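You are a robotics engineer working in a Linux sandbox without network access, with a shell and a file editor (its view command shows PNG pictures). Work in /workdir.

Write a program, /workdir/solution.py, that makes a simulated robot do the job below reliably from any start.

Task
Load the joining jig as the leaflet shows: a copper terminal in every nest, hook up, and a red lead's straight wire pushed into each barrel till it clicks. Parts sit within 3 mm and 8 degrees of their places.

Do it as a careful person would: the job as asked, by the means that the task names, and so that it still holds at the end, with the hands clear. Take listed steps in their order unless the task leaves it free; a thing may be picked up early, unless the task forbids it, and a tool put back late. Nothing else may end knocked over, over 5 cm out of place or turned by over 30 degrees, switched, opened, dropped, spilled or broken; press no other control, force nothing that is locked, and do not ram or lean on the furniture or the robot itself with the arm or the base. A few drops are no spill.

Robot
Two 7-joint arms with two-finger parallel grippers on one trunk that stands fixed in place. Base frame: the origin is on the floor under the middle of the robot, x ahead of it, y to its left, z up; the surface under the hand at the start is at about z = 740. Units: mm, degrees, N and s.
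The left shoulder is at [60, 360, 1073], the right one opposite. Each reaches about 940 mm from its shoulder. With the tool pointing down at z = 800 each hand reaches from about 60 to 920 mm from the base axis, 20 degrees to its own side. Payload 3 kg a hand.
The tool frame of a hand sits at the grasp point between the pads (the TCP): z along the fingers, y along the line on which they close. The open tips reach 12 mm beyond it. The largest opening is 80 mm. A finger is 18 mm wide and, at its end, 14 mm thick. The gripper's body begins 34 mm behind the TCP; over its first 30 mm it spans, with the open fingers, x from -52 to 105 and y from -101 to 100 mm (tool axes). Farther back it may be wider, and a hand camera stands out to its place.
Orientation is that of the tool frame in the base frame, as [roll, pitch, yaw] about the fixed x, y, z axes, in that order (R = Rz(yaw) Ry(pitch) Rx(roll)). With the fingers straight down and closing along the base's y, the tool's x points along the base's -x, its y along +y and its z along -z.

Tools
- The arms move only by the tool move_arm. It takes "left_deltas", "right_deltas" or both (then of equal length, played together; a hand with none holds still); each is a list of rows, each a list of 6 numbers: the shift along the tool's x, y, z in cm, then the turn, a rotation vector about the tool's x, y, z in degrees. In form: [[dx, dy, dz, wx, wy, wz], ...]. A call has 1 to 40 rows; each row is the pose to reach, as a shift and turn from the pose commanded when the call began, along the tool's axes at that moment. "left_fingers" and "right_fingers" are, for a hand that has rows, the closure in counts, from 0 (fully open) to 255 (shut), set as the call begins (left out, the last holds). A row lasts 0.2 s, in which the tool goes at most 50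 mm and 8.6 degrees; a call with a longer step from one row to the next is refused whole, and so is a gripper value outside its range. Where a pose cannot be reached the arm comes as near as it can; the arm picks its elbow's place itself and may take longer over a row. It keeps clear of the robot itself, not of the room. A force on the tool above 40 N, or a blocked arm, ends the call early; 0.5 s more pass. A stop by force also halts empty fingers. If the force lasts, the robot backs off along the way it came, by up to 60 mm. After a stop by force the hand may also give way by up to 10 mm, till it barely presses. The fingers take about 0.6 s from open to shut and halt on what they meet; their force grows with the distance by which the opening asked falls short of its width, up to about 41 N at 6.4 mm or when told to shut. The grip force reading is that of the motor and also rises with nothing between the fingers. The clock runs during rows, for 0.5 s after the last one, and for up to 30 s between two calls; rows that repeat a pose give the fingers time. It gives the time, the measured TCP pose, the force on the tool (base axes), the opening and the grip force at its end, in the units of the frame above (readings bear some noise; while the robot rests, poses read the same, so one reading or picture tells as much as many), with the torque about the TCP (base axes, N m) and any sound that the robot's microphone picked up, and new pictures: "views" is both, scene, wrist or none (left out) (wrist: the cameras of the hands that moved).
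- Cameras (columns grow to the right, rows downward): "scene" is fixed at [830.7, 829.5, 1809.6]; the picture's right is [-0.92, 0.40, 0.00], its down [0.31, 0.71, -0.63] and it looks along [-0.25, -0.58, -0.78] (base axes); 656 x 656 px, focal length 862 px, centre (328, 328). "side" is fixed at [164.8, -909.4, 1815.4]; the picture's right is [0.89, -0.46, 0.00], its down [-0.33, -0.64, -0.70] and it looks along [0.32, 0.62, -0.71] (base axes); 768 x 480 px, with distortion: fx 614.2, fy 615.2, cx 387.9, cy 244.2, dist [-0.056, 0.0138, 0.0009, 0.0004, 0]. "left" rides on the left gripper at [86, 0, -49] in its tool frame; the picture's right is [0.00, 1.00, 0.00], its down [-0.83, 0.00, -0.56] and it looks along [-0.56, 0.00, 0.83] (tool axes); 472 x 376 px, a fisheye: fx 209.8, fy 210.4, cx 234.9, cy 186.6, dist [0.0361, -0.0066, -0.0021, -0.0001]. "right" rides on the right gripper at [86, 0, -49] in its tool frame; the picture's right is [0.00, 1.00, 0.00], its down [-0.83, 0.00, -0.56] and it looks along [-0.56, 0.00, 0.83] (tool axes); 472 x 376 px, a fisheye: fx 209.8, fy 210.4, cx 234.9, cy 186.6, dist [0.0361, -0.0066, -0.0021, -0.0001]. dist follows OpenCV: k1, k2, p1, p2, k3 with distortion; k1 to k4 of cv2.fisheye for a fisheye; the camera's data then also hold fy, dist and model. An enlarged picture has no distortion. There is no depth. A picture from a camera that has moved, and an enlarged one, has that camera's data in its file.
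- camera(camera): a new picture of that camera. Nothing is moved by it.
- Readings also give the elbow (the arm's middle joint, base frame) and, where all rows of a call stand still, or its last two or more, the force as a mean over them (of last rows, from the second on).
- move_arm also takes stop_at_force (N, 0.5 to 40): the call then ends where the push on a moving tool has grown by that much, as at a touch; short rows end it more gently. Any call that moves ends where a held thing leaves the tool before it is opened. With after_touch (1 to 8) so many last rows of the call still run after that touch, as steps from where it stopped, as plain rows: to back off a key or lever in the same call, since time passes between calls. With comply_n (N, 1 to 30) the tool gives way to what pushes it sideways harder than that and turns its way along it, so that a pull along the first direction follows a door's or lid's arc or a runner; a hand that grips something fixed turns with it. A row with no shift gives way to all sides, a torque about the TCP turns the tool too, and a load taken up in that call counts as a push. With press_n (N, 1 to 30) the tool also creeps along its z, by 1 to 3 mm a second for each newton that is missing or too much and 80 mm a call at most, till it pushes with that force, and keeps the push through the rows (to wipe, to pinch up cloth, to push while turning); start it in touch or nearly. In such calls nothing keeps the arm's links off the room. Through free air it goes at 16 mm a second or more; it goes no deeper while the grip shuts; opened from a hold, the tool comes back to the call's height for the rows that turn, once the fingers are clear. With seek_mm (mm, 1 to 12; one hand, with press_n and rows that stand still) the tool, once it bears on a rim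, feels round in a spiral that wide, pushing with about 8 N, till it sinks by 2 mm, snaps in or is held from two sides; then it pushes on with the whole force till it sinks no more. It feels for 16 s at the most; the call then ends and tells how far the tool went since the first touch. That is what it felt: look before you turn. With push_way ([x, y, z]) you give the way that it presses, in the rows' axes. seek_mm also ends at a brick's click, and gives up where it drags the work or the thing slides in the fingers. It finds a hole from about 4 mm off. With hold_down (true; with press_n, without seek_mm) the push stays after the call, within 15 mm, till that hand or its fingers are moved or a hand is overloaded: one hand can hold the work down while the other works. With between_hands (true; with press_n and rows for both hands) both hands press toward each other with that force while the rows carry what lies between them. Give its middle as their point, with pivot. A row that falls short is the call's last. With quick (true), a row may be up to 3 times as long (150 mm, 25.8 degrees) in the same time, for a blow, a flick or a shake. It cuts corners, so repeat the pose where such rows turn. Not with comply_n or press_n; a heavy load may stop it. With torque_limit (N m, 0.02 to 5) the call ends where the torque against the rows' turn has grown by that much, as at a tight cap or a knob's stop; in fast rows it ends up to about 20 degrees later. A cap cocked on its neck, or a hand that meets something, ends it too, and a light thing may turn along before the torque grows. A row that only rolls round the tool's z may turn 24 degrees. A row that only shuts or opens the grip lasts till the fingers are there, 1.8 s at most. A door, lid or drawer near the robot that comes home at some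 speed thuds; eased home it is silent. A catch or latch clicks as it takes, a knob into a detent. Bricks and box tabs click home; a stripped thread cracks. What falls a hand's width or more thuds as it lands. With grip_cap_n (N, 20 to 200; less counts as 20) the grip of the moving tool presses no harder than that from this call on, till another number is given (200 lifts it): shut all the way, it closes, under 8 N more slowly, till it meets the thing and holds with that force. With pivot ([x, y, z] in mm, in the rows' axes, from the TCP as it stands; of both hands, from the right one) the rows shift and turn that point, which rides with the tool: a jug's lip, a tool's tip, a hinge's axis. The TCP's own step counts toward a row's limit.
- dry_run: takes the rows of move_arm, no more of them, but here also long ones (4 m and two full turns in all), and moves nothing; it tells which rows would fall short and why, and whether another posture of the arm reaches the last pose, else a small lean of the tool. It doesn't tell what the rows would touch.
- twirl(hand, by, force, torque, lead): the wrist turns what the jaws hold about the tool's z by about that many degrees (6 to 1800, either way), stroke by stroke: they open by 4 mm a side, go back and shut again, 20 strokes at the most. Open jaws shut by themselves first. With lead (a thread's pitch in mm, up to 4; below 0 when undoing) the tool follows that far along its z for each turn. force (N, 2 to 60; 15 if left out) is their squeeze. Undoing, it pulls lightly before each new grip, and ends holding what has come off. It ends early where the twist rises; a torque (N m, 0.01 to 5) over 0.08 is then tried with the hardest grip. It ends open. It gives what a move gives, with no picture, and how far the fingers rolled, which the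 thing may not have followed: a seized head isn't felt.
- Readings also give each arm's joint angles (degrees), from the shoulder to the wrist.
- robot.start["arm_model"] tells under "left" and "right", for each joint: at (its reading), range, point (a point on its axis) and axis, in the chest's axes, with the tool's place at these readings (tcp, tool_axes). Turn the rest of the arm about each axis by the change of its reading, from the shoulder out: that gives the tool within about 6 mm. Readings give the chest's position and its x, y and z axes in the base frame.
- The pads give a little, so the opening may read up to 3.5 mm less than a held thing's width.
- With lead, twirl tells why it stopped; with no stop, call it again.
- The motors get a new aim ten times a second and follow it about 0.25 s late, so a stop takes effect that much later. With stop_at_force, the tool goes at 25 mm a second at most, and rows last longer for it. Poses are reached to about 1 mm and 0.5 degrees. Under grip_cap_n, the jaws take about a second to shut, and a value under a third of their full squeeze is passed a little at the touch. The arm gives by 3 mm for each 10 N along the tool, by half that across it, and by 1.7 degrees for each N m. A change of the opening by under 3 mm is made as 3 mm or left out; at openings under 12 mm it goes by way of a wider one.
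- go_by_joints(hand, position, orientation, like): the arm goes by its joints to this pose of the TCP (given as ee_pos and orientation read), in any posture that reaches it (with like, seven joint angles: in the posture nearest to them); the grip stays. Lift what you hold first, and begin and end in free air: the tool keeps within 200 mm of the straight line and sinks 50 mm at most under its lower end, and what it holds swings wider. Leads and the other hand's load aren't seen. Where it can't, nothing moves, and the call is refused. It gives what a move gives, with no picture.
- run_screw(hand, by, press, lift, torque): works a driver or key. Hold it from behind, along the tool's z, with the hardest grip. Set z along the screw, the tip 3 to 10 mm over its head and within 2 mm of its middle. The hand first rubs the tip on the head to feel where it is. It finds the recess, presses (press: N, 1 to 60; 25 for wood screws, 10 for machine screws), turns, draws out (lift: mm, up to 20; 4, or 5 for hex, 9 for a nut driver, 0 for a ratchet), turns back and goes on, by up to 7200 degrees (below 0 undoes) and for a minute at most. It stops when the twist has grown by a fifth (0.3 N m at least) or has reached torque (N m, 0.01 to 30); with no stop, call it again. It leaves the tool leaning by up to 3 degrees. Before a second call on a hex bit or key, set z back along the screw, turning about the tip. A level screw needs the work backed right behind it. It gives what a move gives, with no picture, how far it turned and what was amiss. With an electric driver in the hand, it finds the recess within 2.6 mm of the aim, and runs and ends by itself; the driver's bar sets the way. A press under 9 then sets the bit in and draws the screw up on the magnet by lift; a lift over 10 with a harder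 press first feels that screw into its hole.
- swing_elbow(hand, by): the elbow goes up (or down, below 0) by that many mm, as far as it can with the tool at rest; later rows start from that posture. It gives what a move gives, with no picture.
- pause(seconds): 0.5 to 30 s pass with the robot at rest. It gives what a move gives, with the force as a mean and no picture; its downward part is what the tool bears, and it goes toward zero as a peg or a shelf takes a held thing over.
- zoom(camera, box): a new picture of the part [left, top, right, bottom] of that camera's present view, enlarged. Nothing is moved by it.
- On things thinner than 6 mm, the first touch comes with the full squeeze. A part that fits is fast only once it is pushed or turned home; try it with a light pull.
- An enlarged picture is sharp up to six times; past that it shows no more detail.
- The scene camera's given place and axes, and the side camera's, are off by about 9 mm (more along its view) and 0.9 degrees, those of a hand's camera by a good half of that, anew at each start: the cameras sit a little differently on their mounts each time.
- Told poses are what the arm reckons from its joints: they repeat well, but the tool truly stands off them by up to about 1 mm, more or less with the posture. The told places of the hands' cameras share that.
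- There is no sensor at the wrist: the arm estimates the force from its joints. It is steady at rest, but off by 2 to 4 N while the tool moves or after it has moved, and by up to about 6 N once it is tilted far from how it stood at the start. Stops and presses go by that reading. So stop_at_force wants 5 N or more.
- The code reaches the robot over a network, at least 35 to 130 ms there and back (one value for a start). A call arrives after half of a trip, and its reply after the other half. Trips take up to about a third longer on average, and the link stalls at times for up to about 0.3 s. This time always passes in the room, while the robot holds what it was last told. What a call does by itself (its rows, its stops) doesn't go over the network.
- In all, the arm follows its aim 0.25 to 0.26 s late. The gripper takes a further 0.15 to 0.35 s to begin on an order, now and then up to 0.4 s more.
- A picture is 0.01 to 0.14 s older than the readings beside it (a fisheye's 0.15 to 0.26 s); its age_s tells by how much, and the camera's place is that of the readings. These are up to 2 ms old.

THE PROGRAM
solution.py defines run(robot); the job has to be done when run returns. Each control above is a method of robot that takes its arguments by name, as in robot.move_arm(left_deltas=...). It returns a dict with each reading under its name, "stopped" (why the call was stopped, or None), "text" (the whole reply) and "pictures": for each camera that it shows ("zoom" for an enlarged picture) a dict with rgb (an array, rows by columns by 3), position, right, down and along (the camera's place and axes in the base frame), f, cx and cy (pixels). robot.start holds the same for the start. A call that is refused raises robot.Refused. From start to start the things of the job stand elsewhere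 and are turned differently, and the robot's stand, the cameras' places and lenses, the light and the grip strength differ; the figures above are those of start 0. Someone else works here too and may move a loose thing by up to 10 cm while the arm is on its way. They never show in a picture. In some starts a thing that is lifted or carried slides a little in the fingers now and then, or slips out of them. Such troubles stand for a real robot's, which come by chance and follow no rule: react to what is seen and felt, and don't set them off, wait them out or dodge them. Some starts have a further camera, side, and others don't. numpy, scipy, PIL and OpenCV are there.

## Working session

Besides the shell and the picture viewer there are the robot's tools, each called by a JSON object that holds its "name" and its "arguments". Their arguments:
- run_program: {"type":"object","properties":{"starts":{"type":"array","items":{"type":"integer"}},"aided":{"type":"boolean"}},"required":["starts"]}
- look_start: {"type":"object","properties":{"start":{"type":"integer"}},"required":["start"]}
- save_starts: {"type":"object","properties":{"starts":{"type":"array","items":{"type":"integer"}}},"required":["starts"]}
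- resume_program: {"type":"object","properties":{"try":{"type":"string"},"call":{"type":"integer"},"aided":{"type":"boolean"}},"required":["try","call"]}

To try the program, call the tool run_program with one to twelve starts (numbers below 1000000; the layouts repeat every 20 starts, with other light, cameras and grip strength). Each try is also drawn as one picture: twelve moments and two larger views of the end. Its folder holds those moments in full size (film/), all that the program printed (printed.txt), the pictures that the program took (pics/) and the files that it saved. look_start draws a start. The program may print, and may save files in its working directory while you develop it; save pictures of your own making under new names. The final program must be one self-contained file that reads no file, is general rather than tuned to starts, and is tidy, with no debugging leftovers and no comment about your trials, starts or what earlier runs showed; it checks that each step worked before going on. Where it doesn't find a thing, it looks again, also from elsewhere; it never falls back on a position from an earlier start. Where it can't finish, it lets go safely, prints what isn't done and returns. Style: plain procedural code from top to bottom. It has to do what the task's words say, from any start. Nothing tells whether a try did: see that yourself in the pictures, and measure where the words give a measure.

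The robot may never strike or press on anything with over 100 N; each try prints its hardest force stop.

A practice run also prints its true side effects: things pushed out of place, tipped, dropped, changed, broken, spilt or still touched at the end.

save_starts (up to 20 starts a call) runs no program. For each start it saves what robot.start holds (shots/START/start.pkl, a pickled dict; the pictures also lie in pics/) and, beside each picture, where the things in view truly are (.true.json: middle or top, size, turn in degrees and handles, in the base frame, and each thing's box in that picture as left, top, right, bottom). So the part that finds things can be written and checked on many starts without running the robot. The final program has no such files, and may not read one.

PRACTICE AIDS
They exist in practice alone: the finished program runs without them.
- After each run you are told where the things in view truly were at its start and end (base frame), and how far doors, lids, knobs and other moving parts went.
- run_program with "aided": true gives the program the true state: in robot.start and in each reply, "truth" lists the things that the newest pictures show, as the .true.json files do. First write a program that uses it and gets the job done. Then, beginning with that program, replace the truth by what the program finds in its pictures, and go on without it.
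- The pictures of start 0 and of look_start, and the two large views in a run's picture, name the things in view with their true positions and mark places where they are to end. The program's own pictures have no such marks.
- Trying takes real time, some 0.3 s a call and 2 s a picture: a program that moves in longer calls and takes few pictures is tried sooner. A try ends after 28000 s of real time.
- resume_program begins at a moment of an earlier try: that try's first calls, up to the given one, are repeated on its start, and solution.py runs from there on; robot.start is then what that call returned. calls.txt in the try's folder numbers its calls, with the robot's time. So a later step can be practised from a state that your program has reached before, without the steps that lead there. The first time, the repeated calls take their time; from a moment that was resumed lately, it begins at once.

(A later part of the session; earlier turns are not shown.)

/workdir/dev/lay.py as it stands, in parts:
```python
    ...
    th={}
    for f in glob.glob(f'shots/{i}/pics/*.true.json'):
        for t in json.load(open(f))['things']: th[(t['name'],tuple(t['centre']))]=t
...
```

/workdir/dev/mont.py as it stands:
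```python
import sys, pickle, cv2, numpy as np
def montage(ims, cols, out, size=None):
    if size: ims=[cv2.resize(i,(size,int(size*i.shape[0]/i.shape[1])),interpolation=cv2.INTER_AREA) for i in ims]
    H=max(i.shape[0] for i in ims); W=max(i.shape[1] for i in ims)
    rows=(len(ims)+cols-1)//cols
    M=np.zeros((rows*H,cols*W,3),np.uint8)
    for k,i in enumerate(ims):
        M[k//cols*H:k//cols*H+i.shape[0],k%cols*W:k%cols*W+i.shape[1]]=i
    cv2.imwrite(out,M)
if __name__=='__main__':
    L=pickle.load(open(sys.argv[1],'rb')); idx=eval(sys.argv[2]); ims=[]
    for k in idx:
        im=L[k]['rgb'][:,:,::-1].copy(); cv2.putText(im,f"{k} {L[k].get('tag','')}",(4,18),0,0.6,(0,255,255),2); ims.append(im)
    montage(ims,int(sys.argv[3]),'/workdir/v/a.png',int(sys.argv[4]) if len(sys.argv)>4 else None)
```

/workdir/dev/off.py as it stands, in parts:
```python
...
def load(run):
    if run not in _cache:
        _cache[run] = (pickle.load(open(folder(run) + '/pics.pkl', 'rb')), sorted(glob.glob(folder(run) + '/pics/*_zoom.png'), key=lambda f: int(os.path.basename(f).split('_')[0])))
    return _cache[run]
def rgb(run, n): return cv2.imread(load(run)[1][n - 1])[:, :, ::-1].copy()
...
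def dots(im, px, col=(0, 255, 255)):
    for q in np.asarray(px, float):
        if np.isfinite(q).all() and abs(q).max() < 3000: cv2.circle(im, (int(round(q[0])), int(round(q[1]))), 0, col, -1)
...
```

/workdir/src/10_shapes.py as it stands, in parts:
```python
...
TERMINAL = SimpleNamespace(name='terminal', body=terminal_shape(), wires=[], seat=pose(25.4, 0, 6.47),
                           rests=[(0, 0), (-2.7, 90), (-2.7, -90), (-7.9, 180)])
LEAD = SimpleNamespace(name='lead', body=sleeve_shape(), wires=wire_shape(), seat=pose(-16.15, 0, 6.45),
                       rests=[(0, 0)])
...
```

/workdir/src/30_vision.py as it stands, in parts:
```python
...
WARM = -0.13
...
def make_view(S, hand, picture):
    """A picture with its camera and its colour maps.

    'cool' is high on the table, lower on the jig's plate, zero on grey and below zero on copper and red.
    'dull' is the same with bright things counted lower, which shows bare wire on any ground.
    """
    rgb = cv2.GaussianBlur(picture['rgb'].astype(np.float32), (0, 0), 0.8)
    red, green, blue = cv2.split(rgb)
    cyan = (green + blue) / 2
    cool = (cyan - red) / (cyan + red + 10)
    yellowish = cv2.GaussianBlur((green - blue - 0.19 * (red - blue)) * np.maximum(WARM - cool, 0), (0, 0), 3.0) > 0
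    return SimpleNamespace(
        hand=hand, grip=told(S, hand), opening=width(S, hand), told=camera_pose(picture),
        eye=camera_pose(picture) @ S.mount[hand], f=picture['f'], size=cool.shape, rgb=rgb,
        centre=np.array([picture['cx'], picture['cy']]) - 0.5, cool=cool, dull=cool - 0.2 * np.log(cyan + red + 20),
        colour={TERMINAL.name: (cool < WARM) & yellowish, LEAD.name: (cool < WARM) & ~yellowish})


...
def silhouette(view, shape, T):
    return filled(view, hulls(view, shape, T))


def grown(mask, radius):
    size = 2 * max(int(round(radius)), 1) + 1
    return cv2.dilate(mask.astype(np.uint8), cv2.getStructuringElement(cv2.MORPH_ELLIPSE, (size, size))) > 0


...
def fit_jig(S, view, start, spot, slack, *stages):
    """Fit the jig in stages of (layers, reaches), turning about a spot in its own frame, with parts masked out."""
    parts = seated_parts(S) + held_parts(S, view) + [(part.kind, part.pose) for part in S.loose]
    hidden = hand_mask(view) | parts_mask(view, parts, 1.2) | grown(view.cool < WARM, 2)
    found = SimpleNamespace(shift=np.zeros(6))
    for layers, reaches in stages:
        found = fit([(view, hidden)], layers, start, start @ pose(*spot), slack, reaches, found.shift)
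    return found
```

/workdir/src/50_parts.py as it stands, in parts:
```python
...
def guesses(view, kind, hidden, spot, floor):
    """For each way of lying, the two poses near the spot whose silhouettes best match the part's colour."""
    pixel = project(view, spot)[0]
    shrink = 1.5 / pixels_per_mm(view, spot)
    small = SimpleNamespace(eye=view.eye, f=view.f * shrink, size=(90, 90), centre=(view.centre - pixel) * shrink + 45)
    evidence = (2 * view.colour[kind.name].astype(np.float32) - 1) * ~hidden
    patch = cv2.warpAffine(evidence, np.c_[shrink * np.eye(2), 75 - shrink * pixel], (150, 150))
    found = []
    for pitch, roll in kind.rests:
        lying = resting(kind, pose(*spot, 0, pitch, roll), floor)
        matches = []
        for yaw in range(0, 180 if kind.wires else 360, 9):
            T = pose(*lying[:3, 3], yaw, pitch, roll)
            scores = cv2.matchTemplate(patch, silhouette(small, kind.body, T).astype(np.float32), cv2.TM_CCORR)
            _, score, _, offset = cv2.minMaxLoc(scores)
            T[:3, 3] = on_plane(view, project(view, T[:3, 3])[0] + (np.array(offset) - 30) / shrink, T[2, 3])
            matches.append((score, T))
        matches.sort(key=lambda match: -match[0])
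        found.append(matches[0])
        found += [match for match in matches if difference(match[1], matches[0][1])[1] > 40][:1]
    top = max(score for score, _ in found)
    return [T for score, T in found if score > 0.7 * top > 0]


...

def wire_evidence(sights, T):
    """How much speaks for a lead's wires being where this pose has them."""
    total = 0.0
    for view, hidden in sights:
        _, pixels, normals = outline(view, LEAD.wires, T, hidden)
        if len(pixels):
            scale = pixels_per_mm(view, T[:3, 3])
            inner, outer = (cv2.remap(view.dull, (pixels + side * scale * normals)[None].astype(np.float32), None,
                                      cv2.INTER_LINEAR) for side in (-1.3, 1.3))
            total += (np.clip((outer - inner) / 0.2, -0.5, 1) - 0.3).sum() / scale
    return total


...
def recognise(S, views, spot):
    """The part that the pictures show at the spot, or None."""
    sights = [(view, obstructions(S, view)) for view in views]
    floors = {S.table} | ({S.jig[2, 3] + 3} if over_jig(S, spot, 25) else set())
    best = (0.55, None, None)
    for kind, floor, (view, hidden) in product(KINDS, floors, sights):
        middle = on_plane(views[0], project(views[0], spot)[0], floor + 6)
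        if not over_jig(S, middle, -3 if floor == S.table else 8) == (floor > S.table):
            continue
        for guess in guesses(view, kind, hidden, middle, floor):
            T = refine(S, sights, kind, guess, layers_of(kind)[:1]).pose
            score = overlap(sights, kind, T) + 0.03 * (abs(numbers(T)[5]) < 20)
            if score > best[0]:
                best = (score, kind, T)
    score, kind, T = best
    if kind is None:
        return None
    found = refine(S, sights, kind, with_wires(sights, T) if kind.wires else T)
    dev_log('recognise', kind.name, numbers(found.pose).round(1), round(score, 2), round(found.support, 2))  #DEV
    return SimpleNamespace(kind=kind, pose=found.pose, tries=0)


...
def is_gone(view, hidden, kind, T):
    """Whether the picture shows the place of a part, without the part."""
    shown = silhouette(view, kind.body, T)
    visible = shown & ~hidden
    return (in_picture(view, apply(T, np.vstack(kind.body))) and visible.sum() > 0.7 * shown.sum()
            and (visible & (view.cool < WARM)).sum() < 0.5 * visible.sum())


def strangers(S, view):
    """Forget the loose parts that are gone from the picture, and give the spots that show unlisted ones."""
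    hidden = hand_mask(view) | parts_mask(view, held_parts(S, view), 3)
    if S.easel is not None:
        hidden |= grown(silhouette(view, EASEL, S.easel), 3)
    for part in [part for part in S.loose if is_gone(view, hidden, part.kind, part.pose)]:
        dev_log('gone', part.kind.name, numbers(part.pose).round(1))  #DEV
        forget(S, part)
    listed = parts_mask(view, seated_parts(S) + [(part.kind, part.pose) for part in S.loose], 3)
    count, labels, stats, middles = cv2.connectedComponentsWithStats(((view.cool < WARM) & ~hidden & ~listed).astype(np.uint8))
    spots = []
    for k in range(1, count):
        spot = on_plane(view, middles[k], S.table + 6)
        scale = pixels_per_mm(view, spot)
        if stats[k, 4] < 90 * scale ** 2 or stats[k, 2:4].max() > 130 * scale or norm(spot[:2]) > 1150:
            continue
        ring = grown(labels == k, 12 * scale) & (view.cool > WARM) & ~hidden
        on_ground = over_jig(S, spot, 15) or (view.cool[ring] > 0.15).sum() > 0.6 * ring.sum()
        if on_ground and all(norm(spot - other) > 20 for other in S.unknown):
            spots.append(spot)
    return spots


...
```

View /workdir/v/a.png

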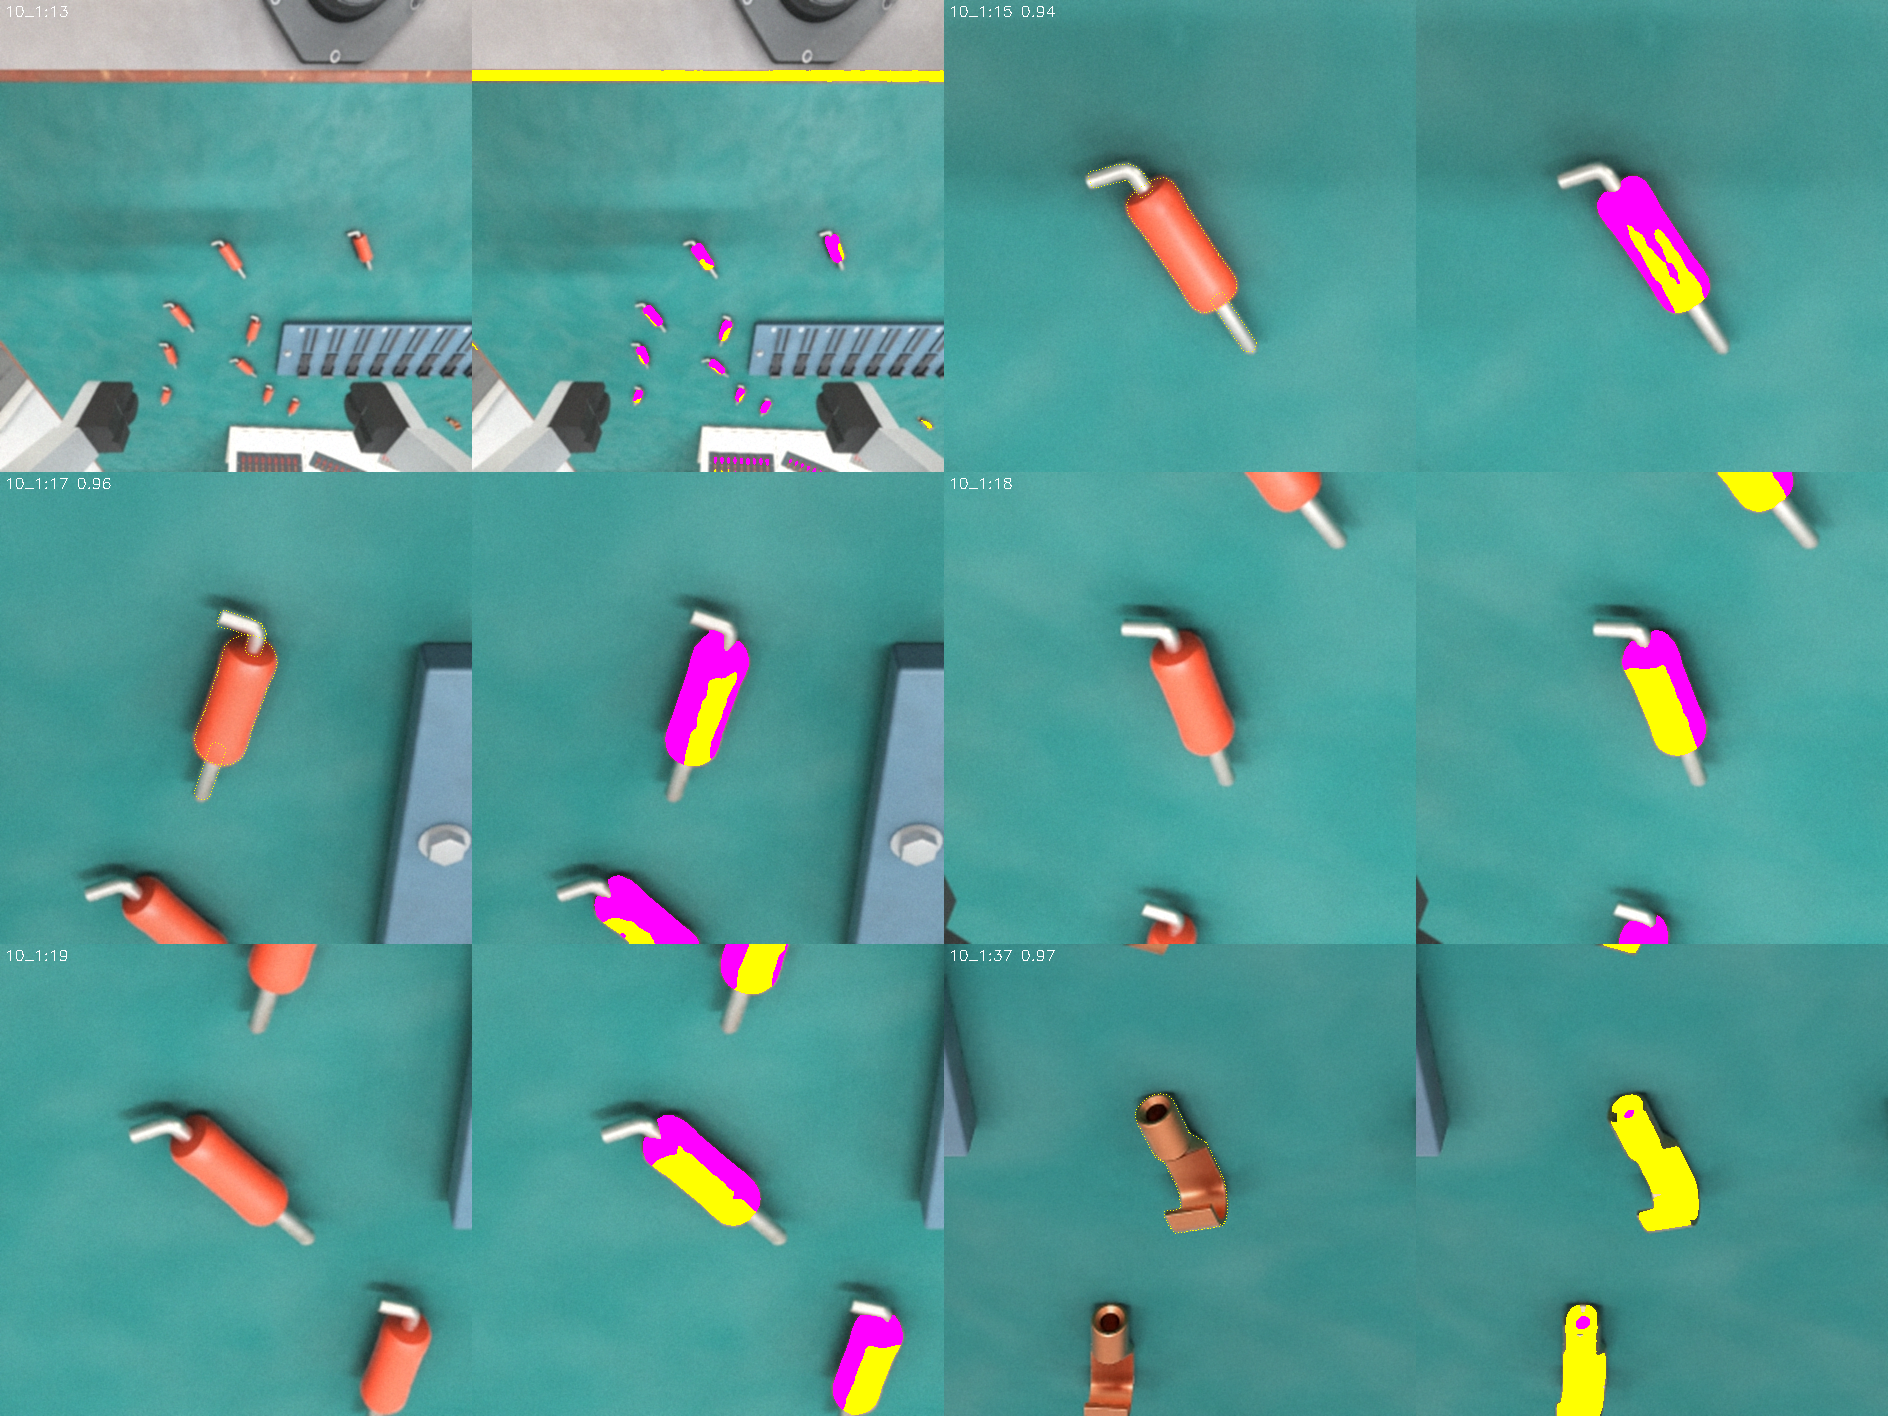

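```bash
cd /workdir && cat > dev/x4.py <<'EOF'
import json,glob,cv2,numpy as np
np.set_printoptions(precision=2,suppress=True,linewidth=200)
import matplotlib; matplotlib.use('Agg'); import matplotlib.pyplot as plt
rows=[]
for f in sorted(glob.glob('shots/*/pics/000_left.true.json')+glob.glob('shots/*/pics/000_right.true.json')):
    im=cv2.GaussianBlur(cv2.imread(f.replace('.true.json','.png'))[:,:,::-1].astype('f4'),(0,0),.5)
    c=((im[...,1]+im[...,2])/2-im[...,0])/((im[...,1]+im[...,2])/2+im[...,0]+10)
    tab=np.median(im[c>0.22],axis=0)
    for t in json.load(open(f))['things']:
        l,u,r,b=t['box']; p=im[u:b+1,l:r+1].reshape(-1,3); k=c[u:b+1,l:r+1].ravel()
        if (k<-.13).sum()<40: continue
        q=p[k<np.median(k[k<-.13])].mean(0)
        rows.append(('term' in t['name'],*q,*tab))
R=np.array(rows); T=R[:,0]>0
fig,a=plt.subplots(1,3,figsize=(16,5.5))
r,g,b=R[:,1:4].T; tr,tg,tb=R[:,4:].T
for m,col in ((T,'orange'),(~T,'red')):
    a[0].scatter(r[m],((g-b)/(r-b))[m],c=col,s=8); a[1].scatter(np.log(r/g)[m],np.log(g/b)[m],c=col,s=8)
    a[2].scatter((np.log(r/g))[m],(np.log(g/b)-np.log(tg/tb))[m],c=col,s=8)
plt.tight_layout(); plt.savefig('v/a.png',dpi=80)
EOF
python3 dev/x4.py
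```

```text
Traceback (most recent call last):
  File "/workdir/dev/x4.py", line 3, in <module>
    import matplotlib; matplotlib.use('Agg'); import matplotlib.pyplot as plt
    ^^^^^^^^^^^^^^^^^
ModuleNotFoundError: No module named 'matplotlib'
```

View /workdir/v/a.png

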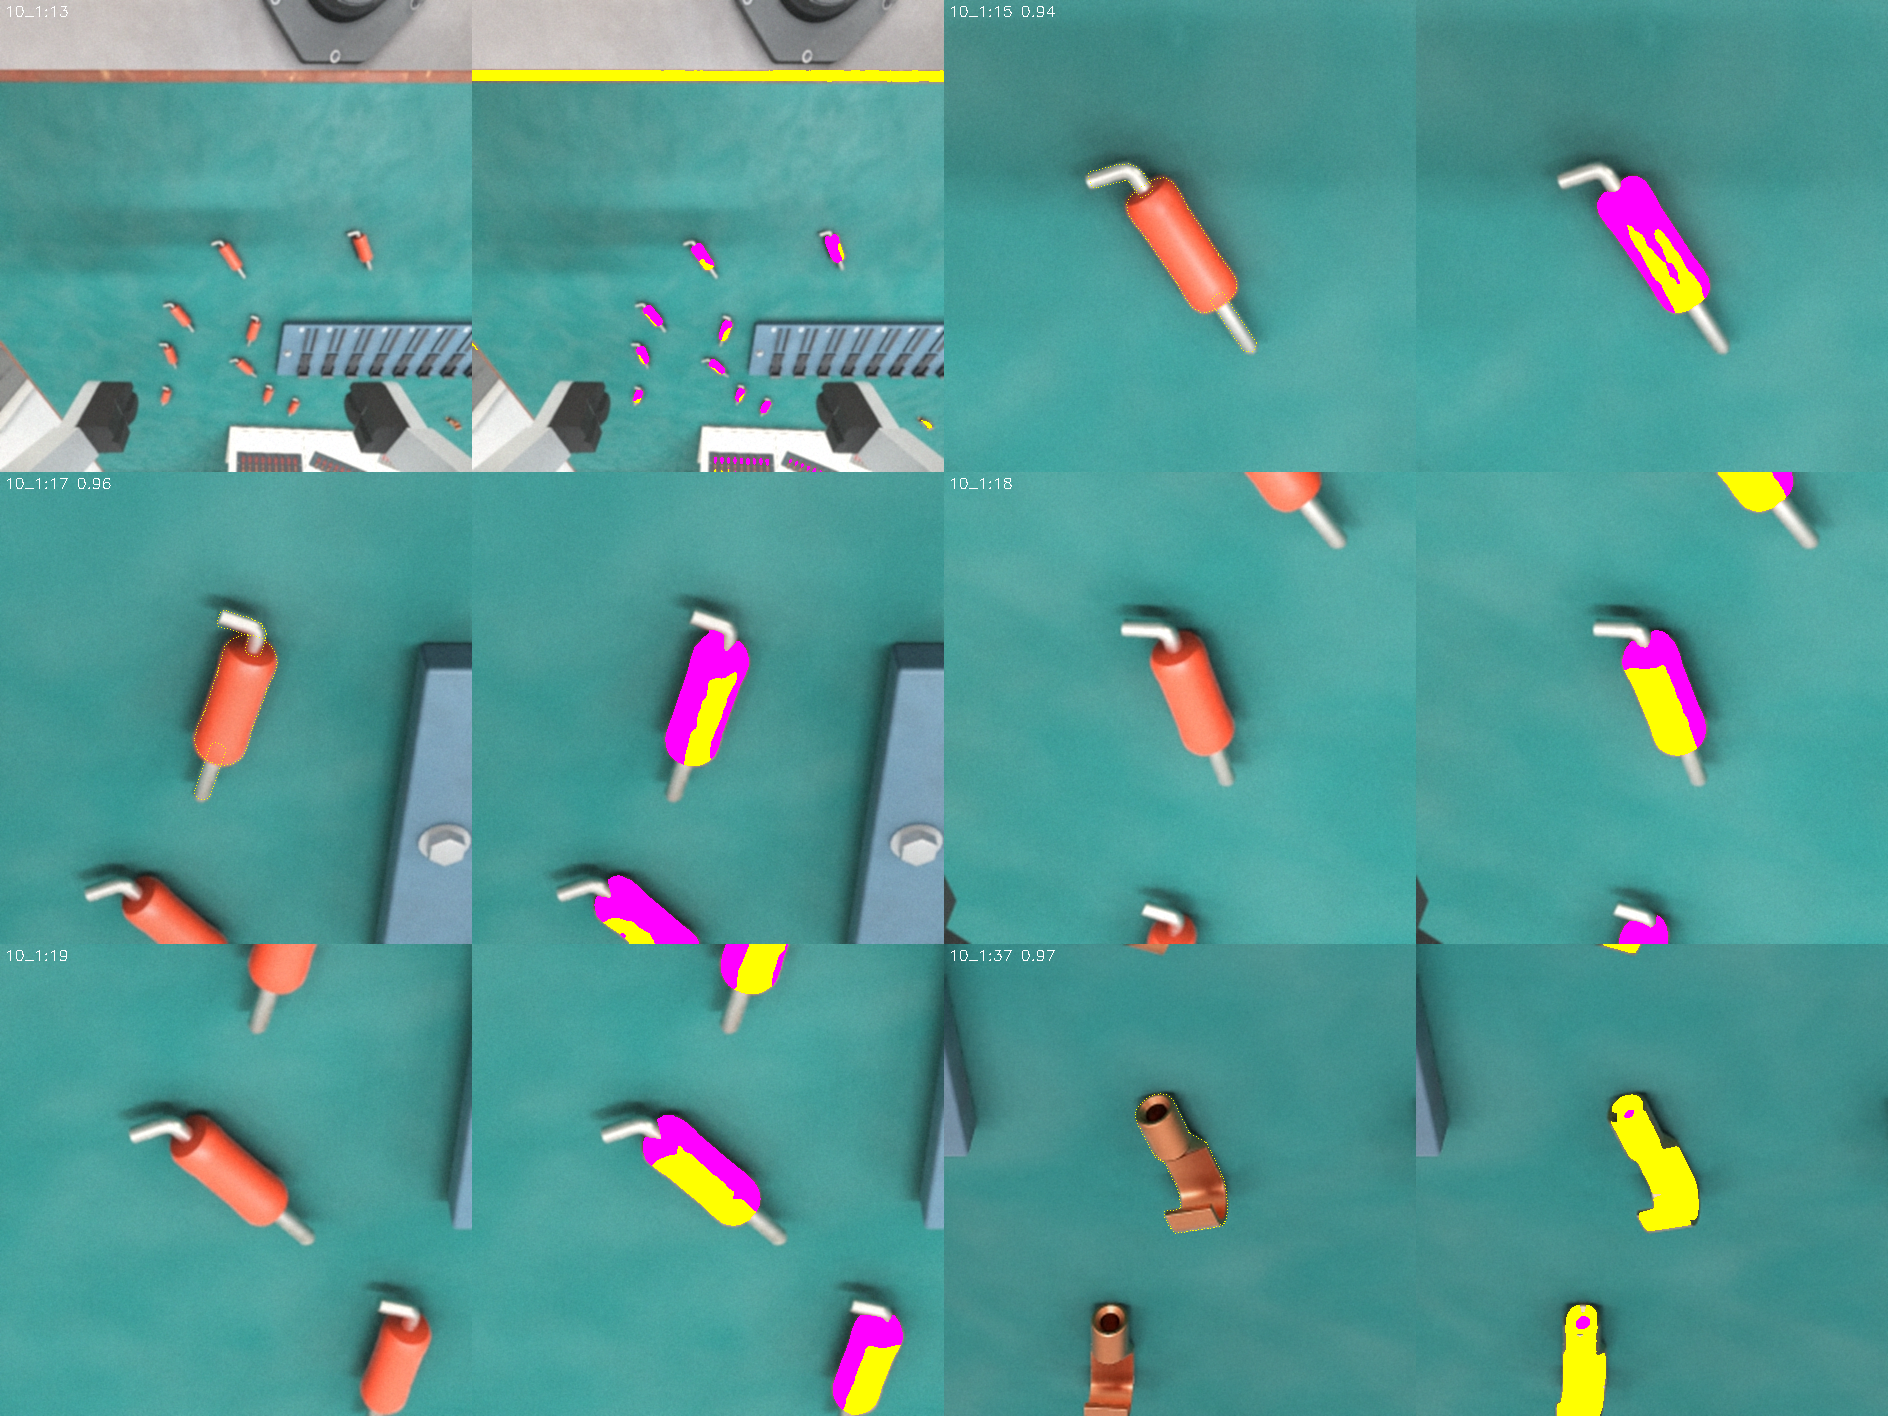

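```bash
cd /workdir && python3 - <<'EOF'
s=open('dev/x4.py').read()
s=s.replace("import matplotlib; matplotlib.use('Agg'); import matplotlib.pyplot as plt\n","")
s=s[:s.index('fig,a=')]+'''r,g,b=R[:,1:4].T; tr,tg,tb=R[:,4:].T
for name,v in (('hue',(g-b)/(r-b)),('lgb',np.log(g/b)),('loghue',np.log(g/b)/np.log(r/b)),('wb',(np.log(g/b)-np.log(tg/tb)+.06)/np.log(r/b)),('lrg',np.log(r/g))):
    print(name,'T',np.percentile(v[T],[0,2,50,98,100]),'L',np.percentile(v[~T],[0,2,50,98,100]),T.sum(),(~T).sum())
'''
open('dev/x4.py','w').write(s)
EOF
python3 dev/x4.py
```

```text
Traceback (most recent call last):
  File "/workdir/dev/x4.py", line 9, in <module>
    l,u,r,b=t['box']; p=im[u:b+1,l:r+1].reshape(-1,3); k=c[u:b+1,l:r+1].ravel()
            ~^^^^^^^
KeyError: 'box'
```

```bash
cd /workdir && sed -i "s/        l,u,r,b=t\['box'\]/        if 'box' not in t: continue\n        l,u,r,b=t['box']/" dev/x4.py && python3 dev/x4.py
```

```text
hue T [0.29 0.31 0.35 0.39 0.42] L [0.1  0.12 0.15 0.21 0.46] 225 215
lgb T [0.23 0.24 0.33 0.41 0.43] L [0.11 0.15 0.25 0.33 0.35] 225 215
loghue T [0.39 0.4  0.44 0.48 0.5 ] L [0.15 0.17 0.24 0.28 0.53] 225 215
wb T [0.4  0.41 0.47 0.58 0.62] L [0.19 0.21 0.26 0.34 0.56] 225 215
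lrg T [0.29 0.31 0.41 0.52 0.53] L [0.23 0.51 0.8  0.98 1.03] 225 215
```

```bash
cd /workdir && python3 - <<'EOF'
p='src/30_vision.py'; s=open(p).read()
a=s.index("    yellowish ="); b=s.index("    return SimpleNamespace(\n        hand=hand")
s=s[:a]+s[b:]
s=s.replace(""", dull=cool - 0.2 * np.log(cyan + red + 20),
        colour={TERMINAL.name: (cool < WARM) & yellowish, LEAD.name: (cool < WARM) & ~yellowish})""",""", warm=cool < WARM,
        dull=cool - 0.2 * np.log(cyan + red + 20))""")
s=s.replace("grown(view.cool < WARM, 2)","grown(view.warm, 2)")
open(p,'w').write(s)
p='src/50_parts.py'; s=open(p).read()
s=s.replace("view.colour[kind.name]","view.warm").replace("(view.cool < WARM)","view.warm").replace("(view.cool > WARM)","~view.warm")
s=s.replace('''def wire_evidence(''','''def kind_by_colour(view, mask):
    """Whether the most strongly coloured pixels in the mask are copper or red; None if there are none."""
    mask = mask & view.warm
    if mask.sum() < 10:
        return None
    red, green, blue = view.rgb[mask & (view.cool <= np.median(view.cool[mask]))].mean(axis=0) + 1
    return TERMINAL if math.log(green / blue) > 0.335 * math.log(red / blue) else LEAD


def wire_evidence(''')
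s=s.replace('''            if score > best[0]:
                best = (score, kind, T)
    score, kind, T = best''','''            score -= 0.2 * (kind_by_colour(view, silhouette(view, kind.body, T)) is not kind)
            if score > best[0]:
                best = (score, kind, T)
    score, kind, T = best''')
open(p,'w').write(s)
EOF
grep -B1 -E '^(recognise lead)' runs/010_start17/log.txt | grep -E 'picture' | tr '\n' ' '; cat > dev/x3.py <<'EOF'
from off import *
ims=[]
for run,n in eval(sys.argv[1]):
    im=cv2.resize(rgb(run,n)[:,:,::-1],None,fx=2,fy=2,interpolation=cv2.INTER_CUBIC); px,s=load(run)[0][n-1]['fits'][-1]; dots(im,px.astype(float)*2+.5)
    ims.append(im[272:672,272:672])
montage(ims,int(sys.argv[2]),'/workdir/v/a.png')
EOF
cd dev; python3 x3.py "[('10_1',22),('10_1',28),('10_17',14),('10_17',15),('10_17',20),('10_17',21)]" 3
```

```text
  #43 picture 14   #44 picture 15   #45 picture 16   #46 picture 17   #47 picture 18   #48 picture 19   #49 picture 20   #50 picture 21   #51 picture 22   #55 picture 24   #59 picture 26 
```

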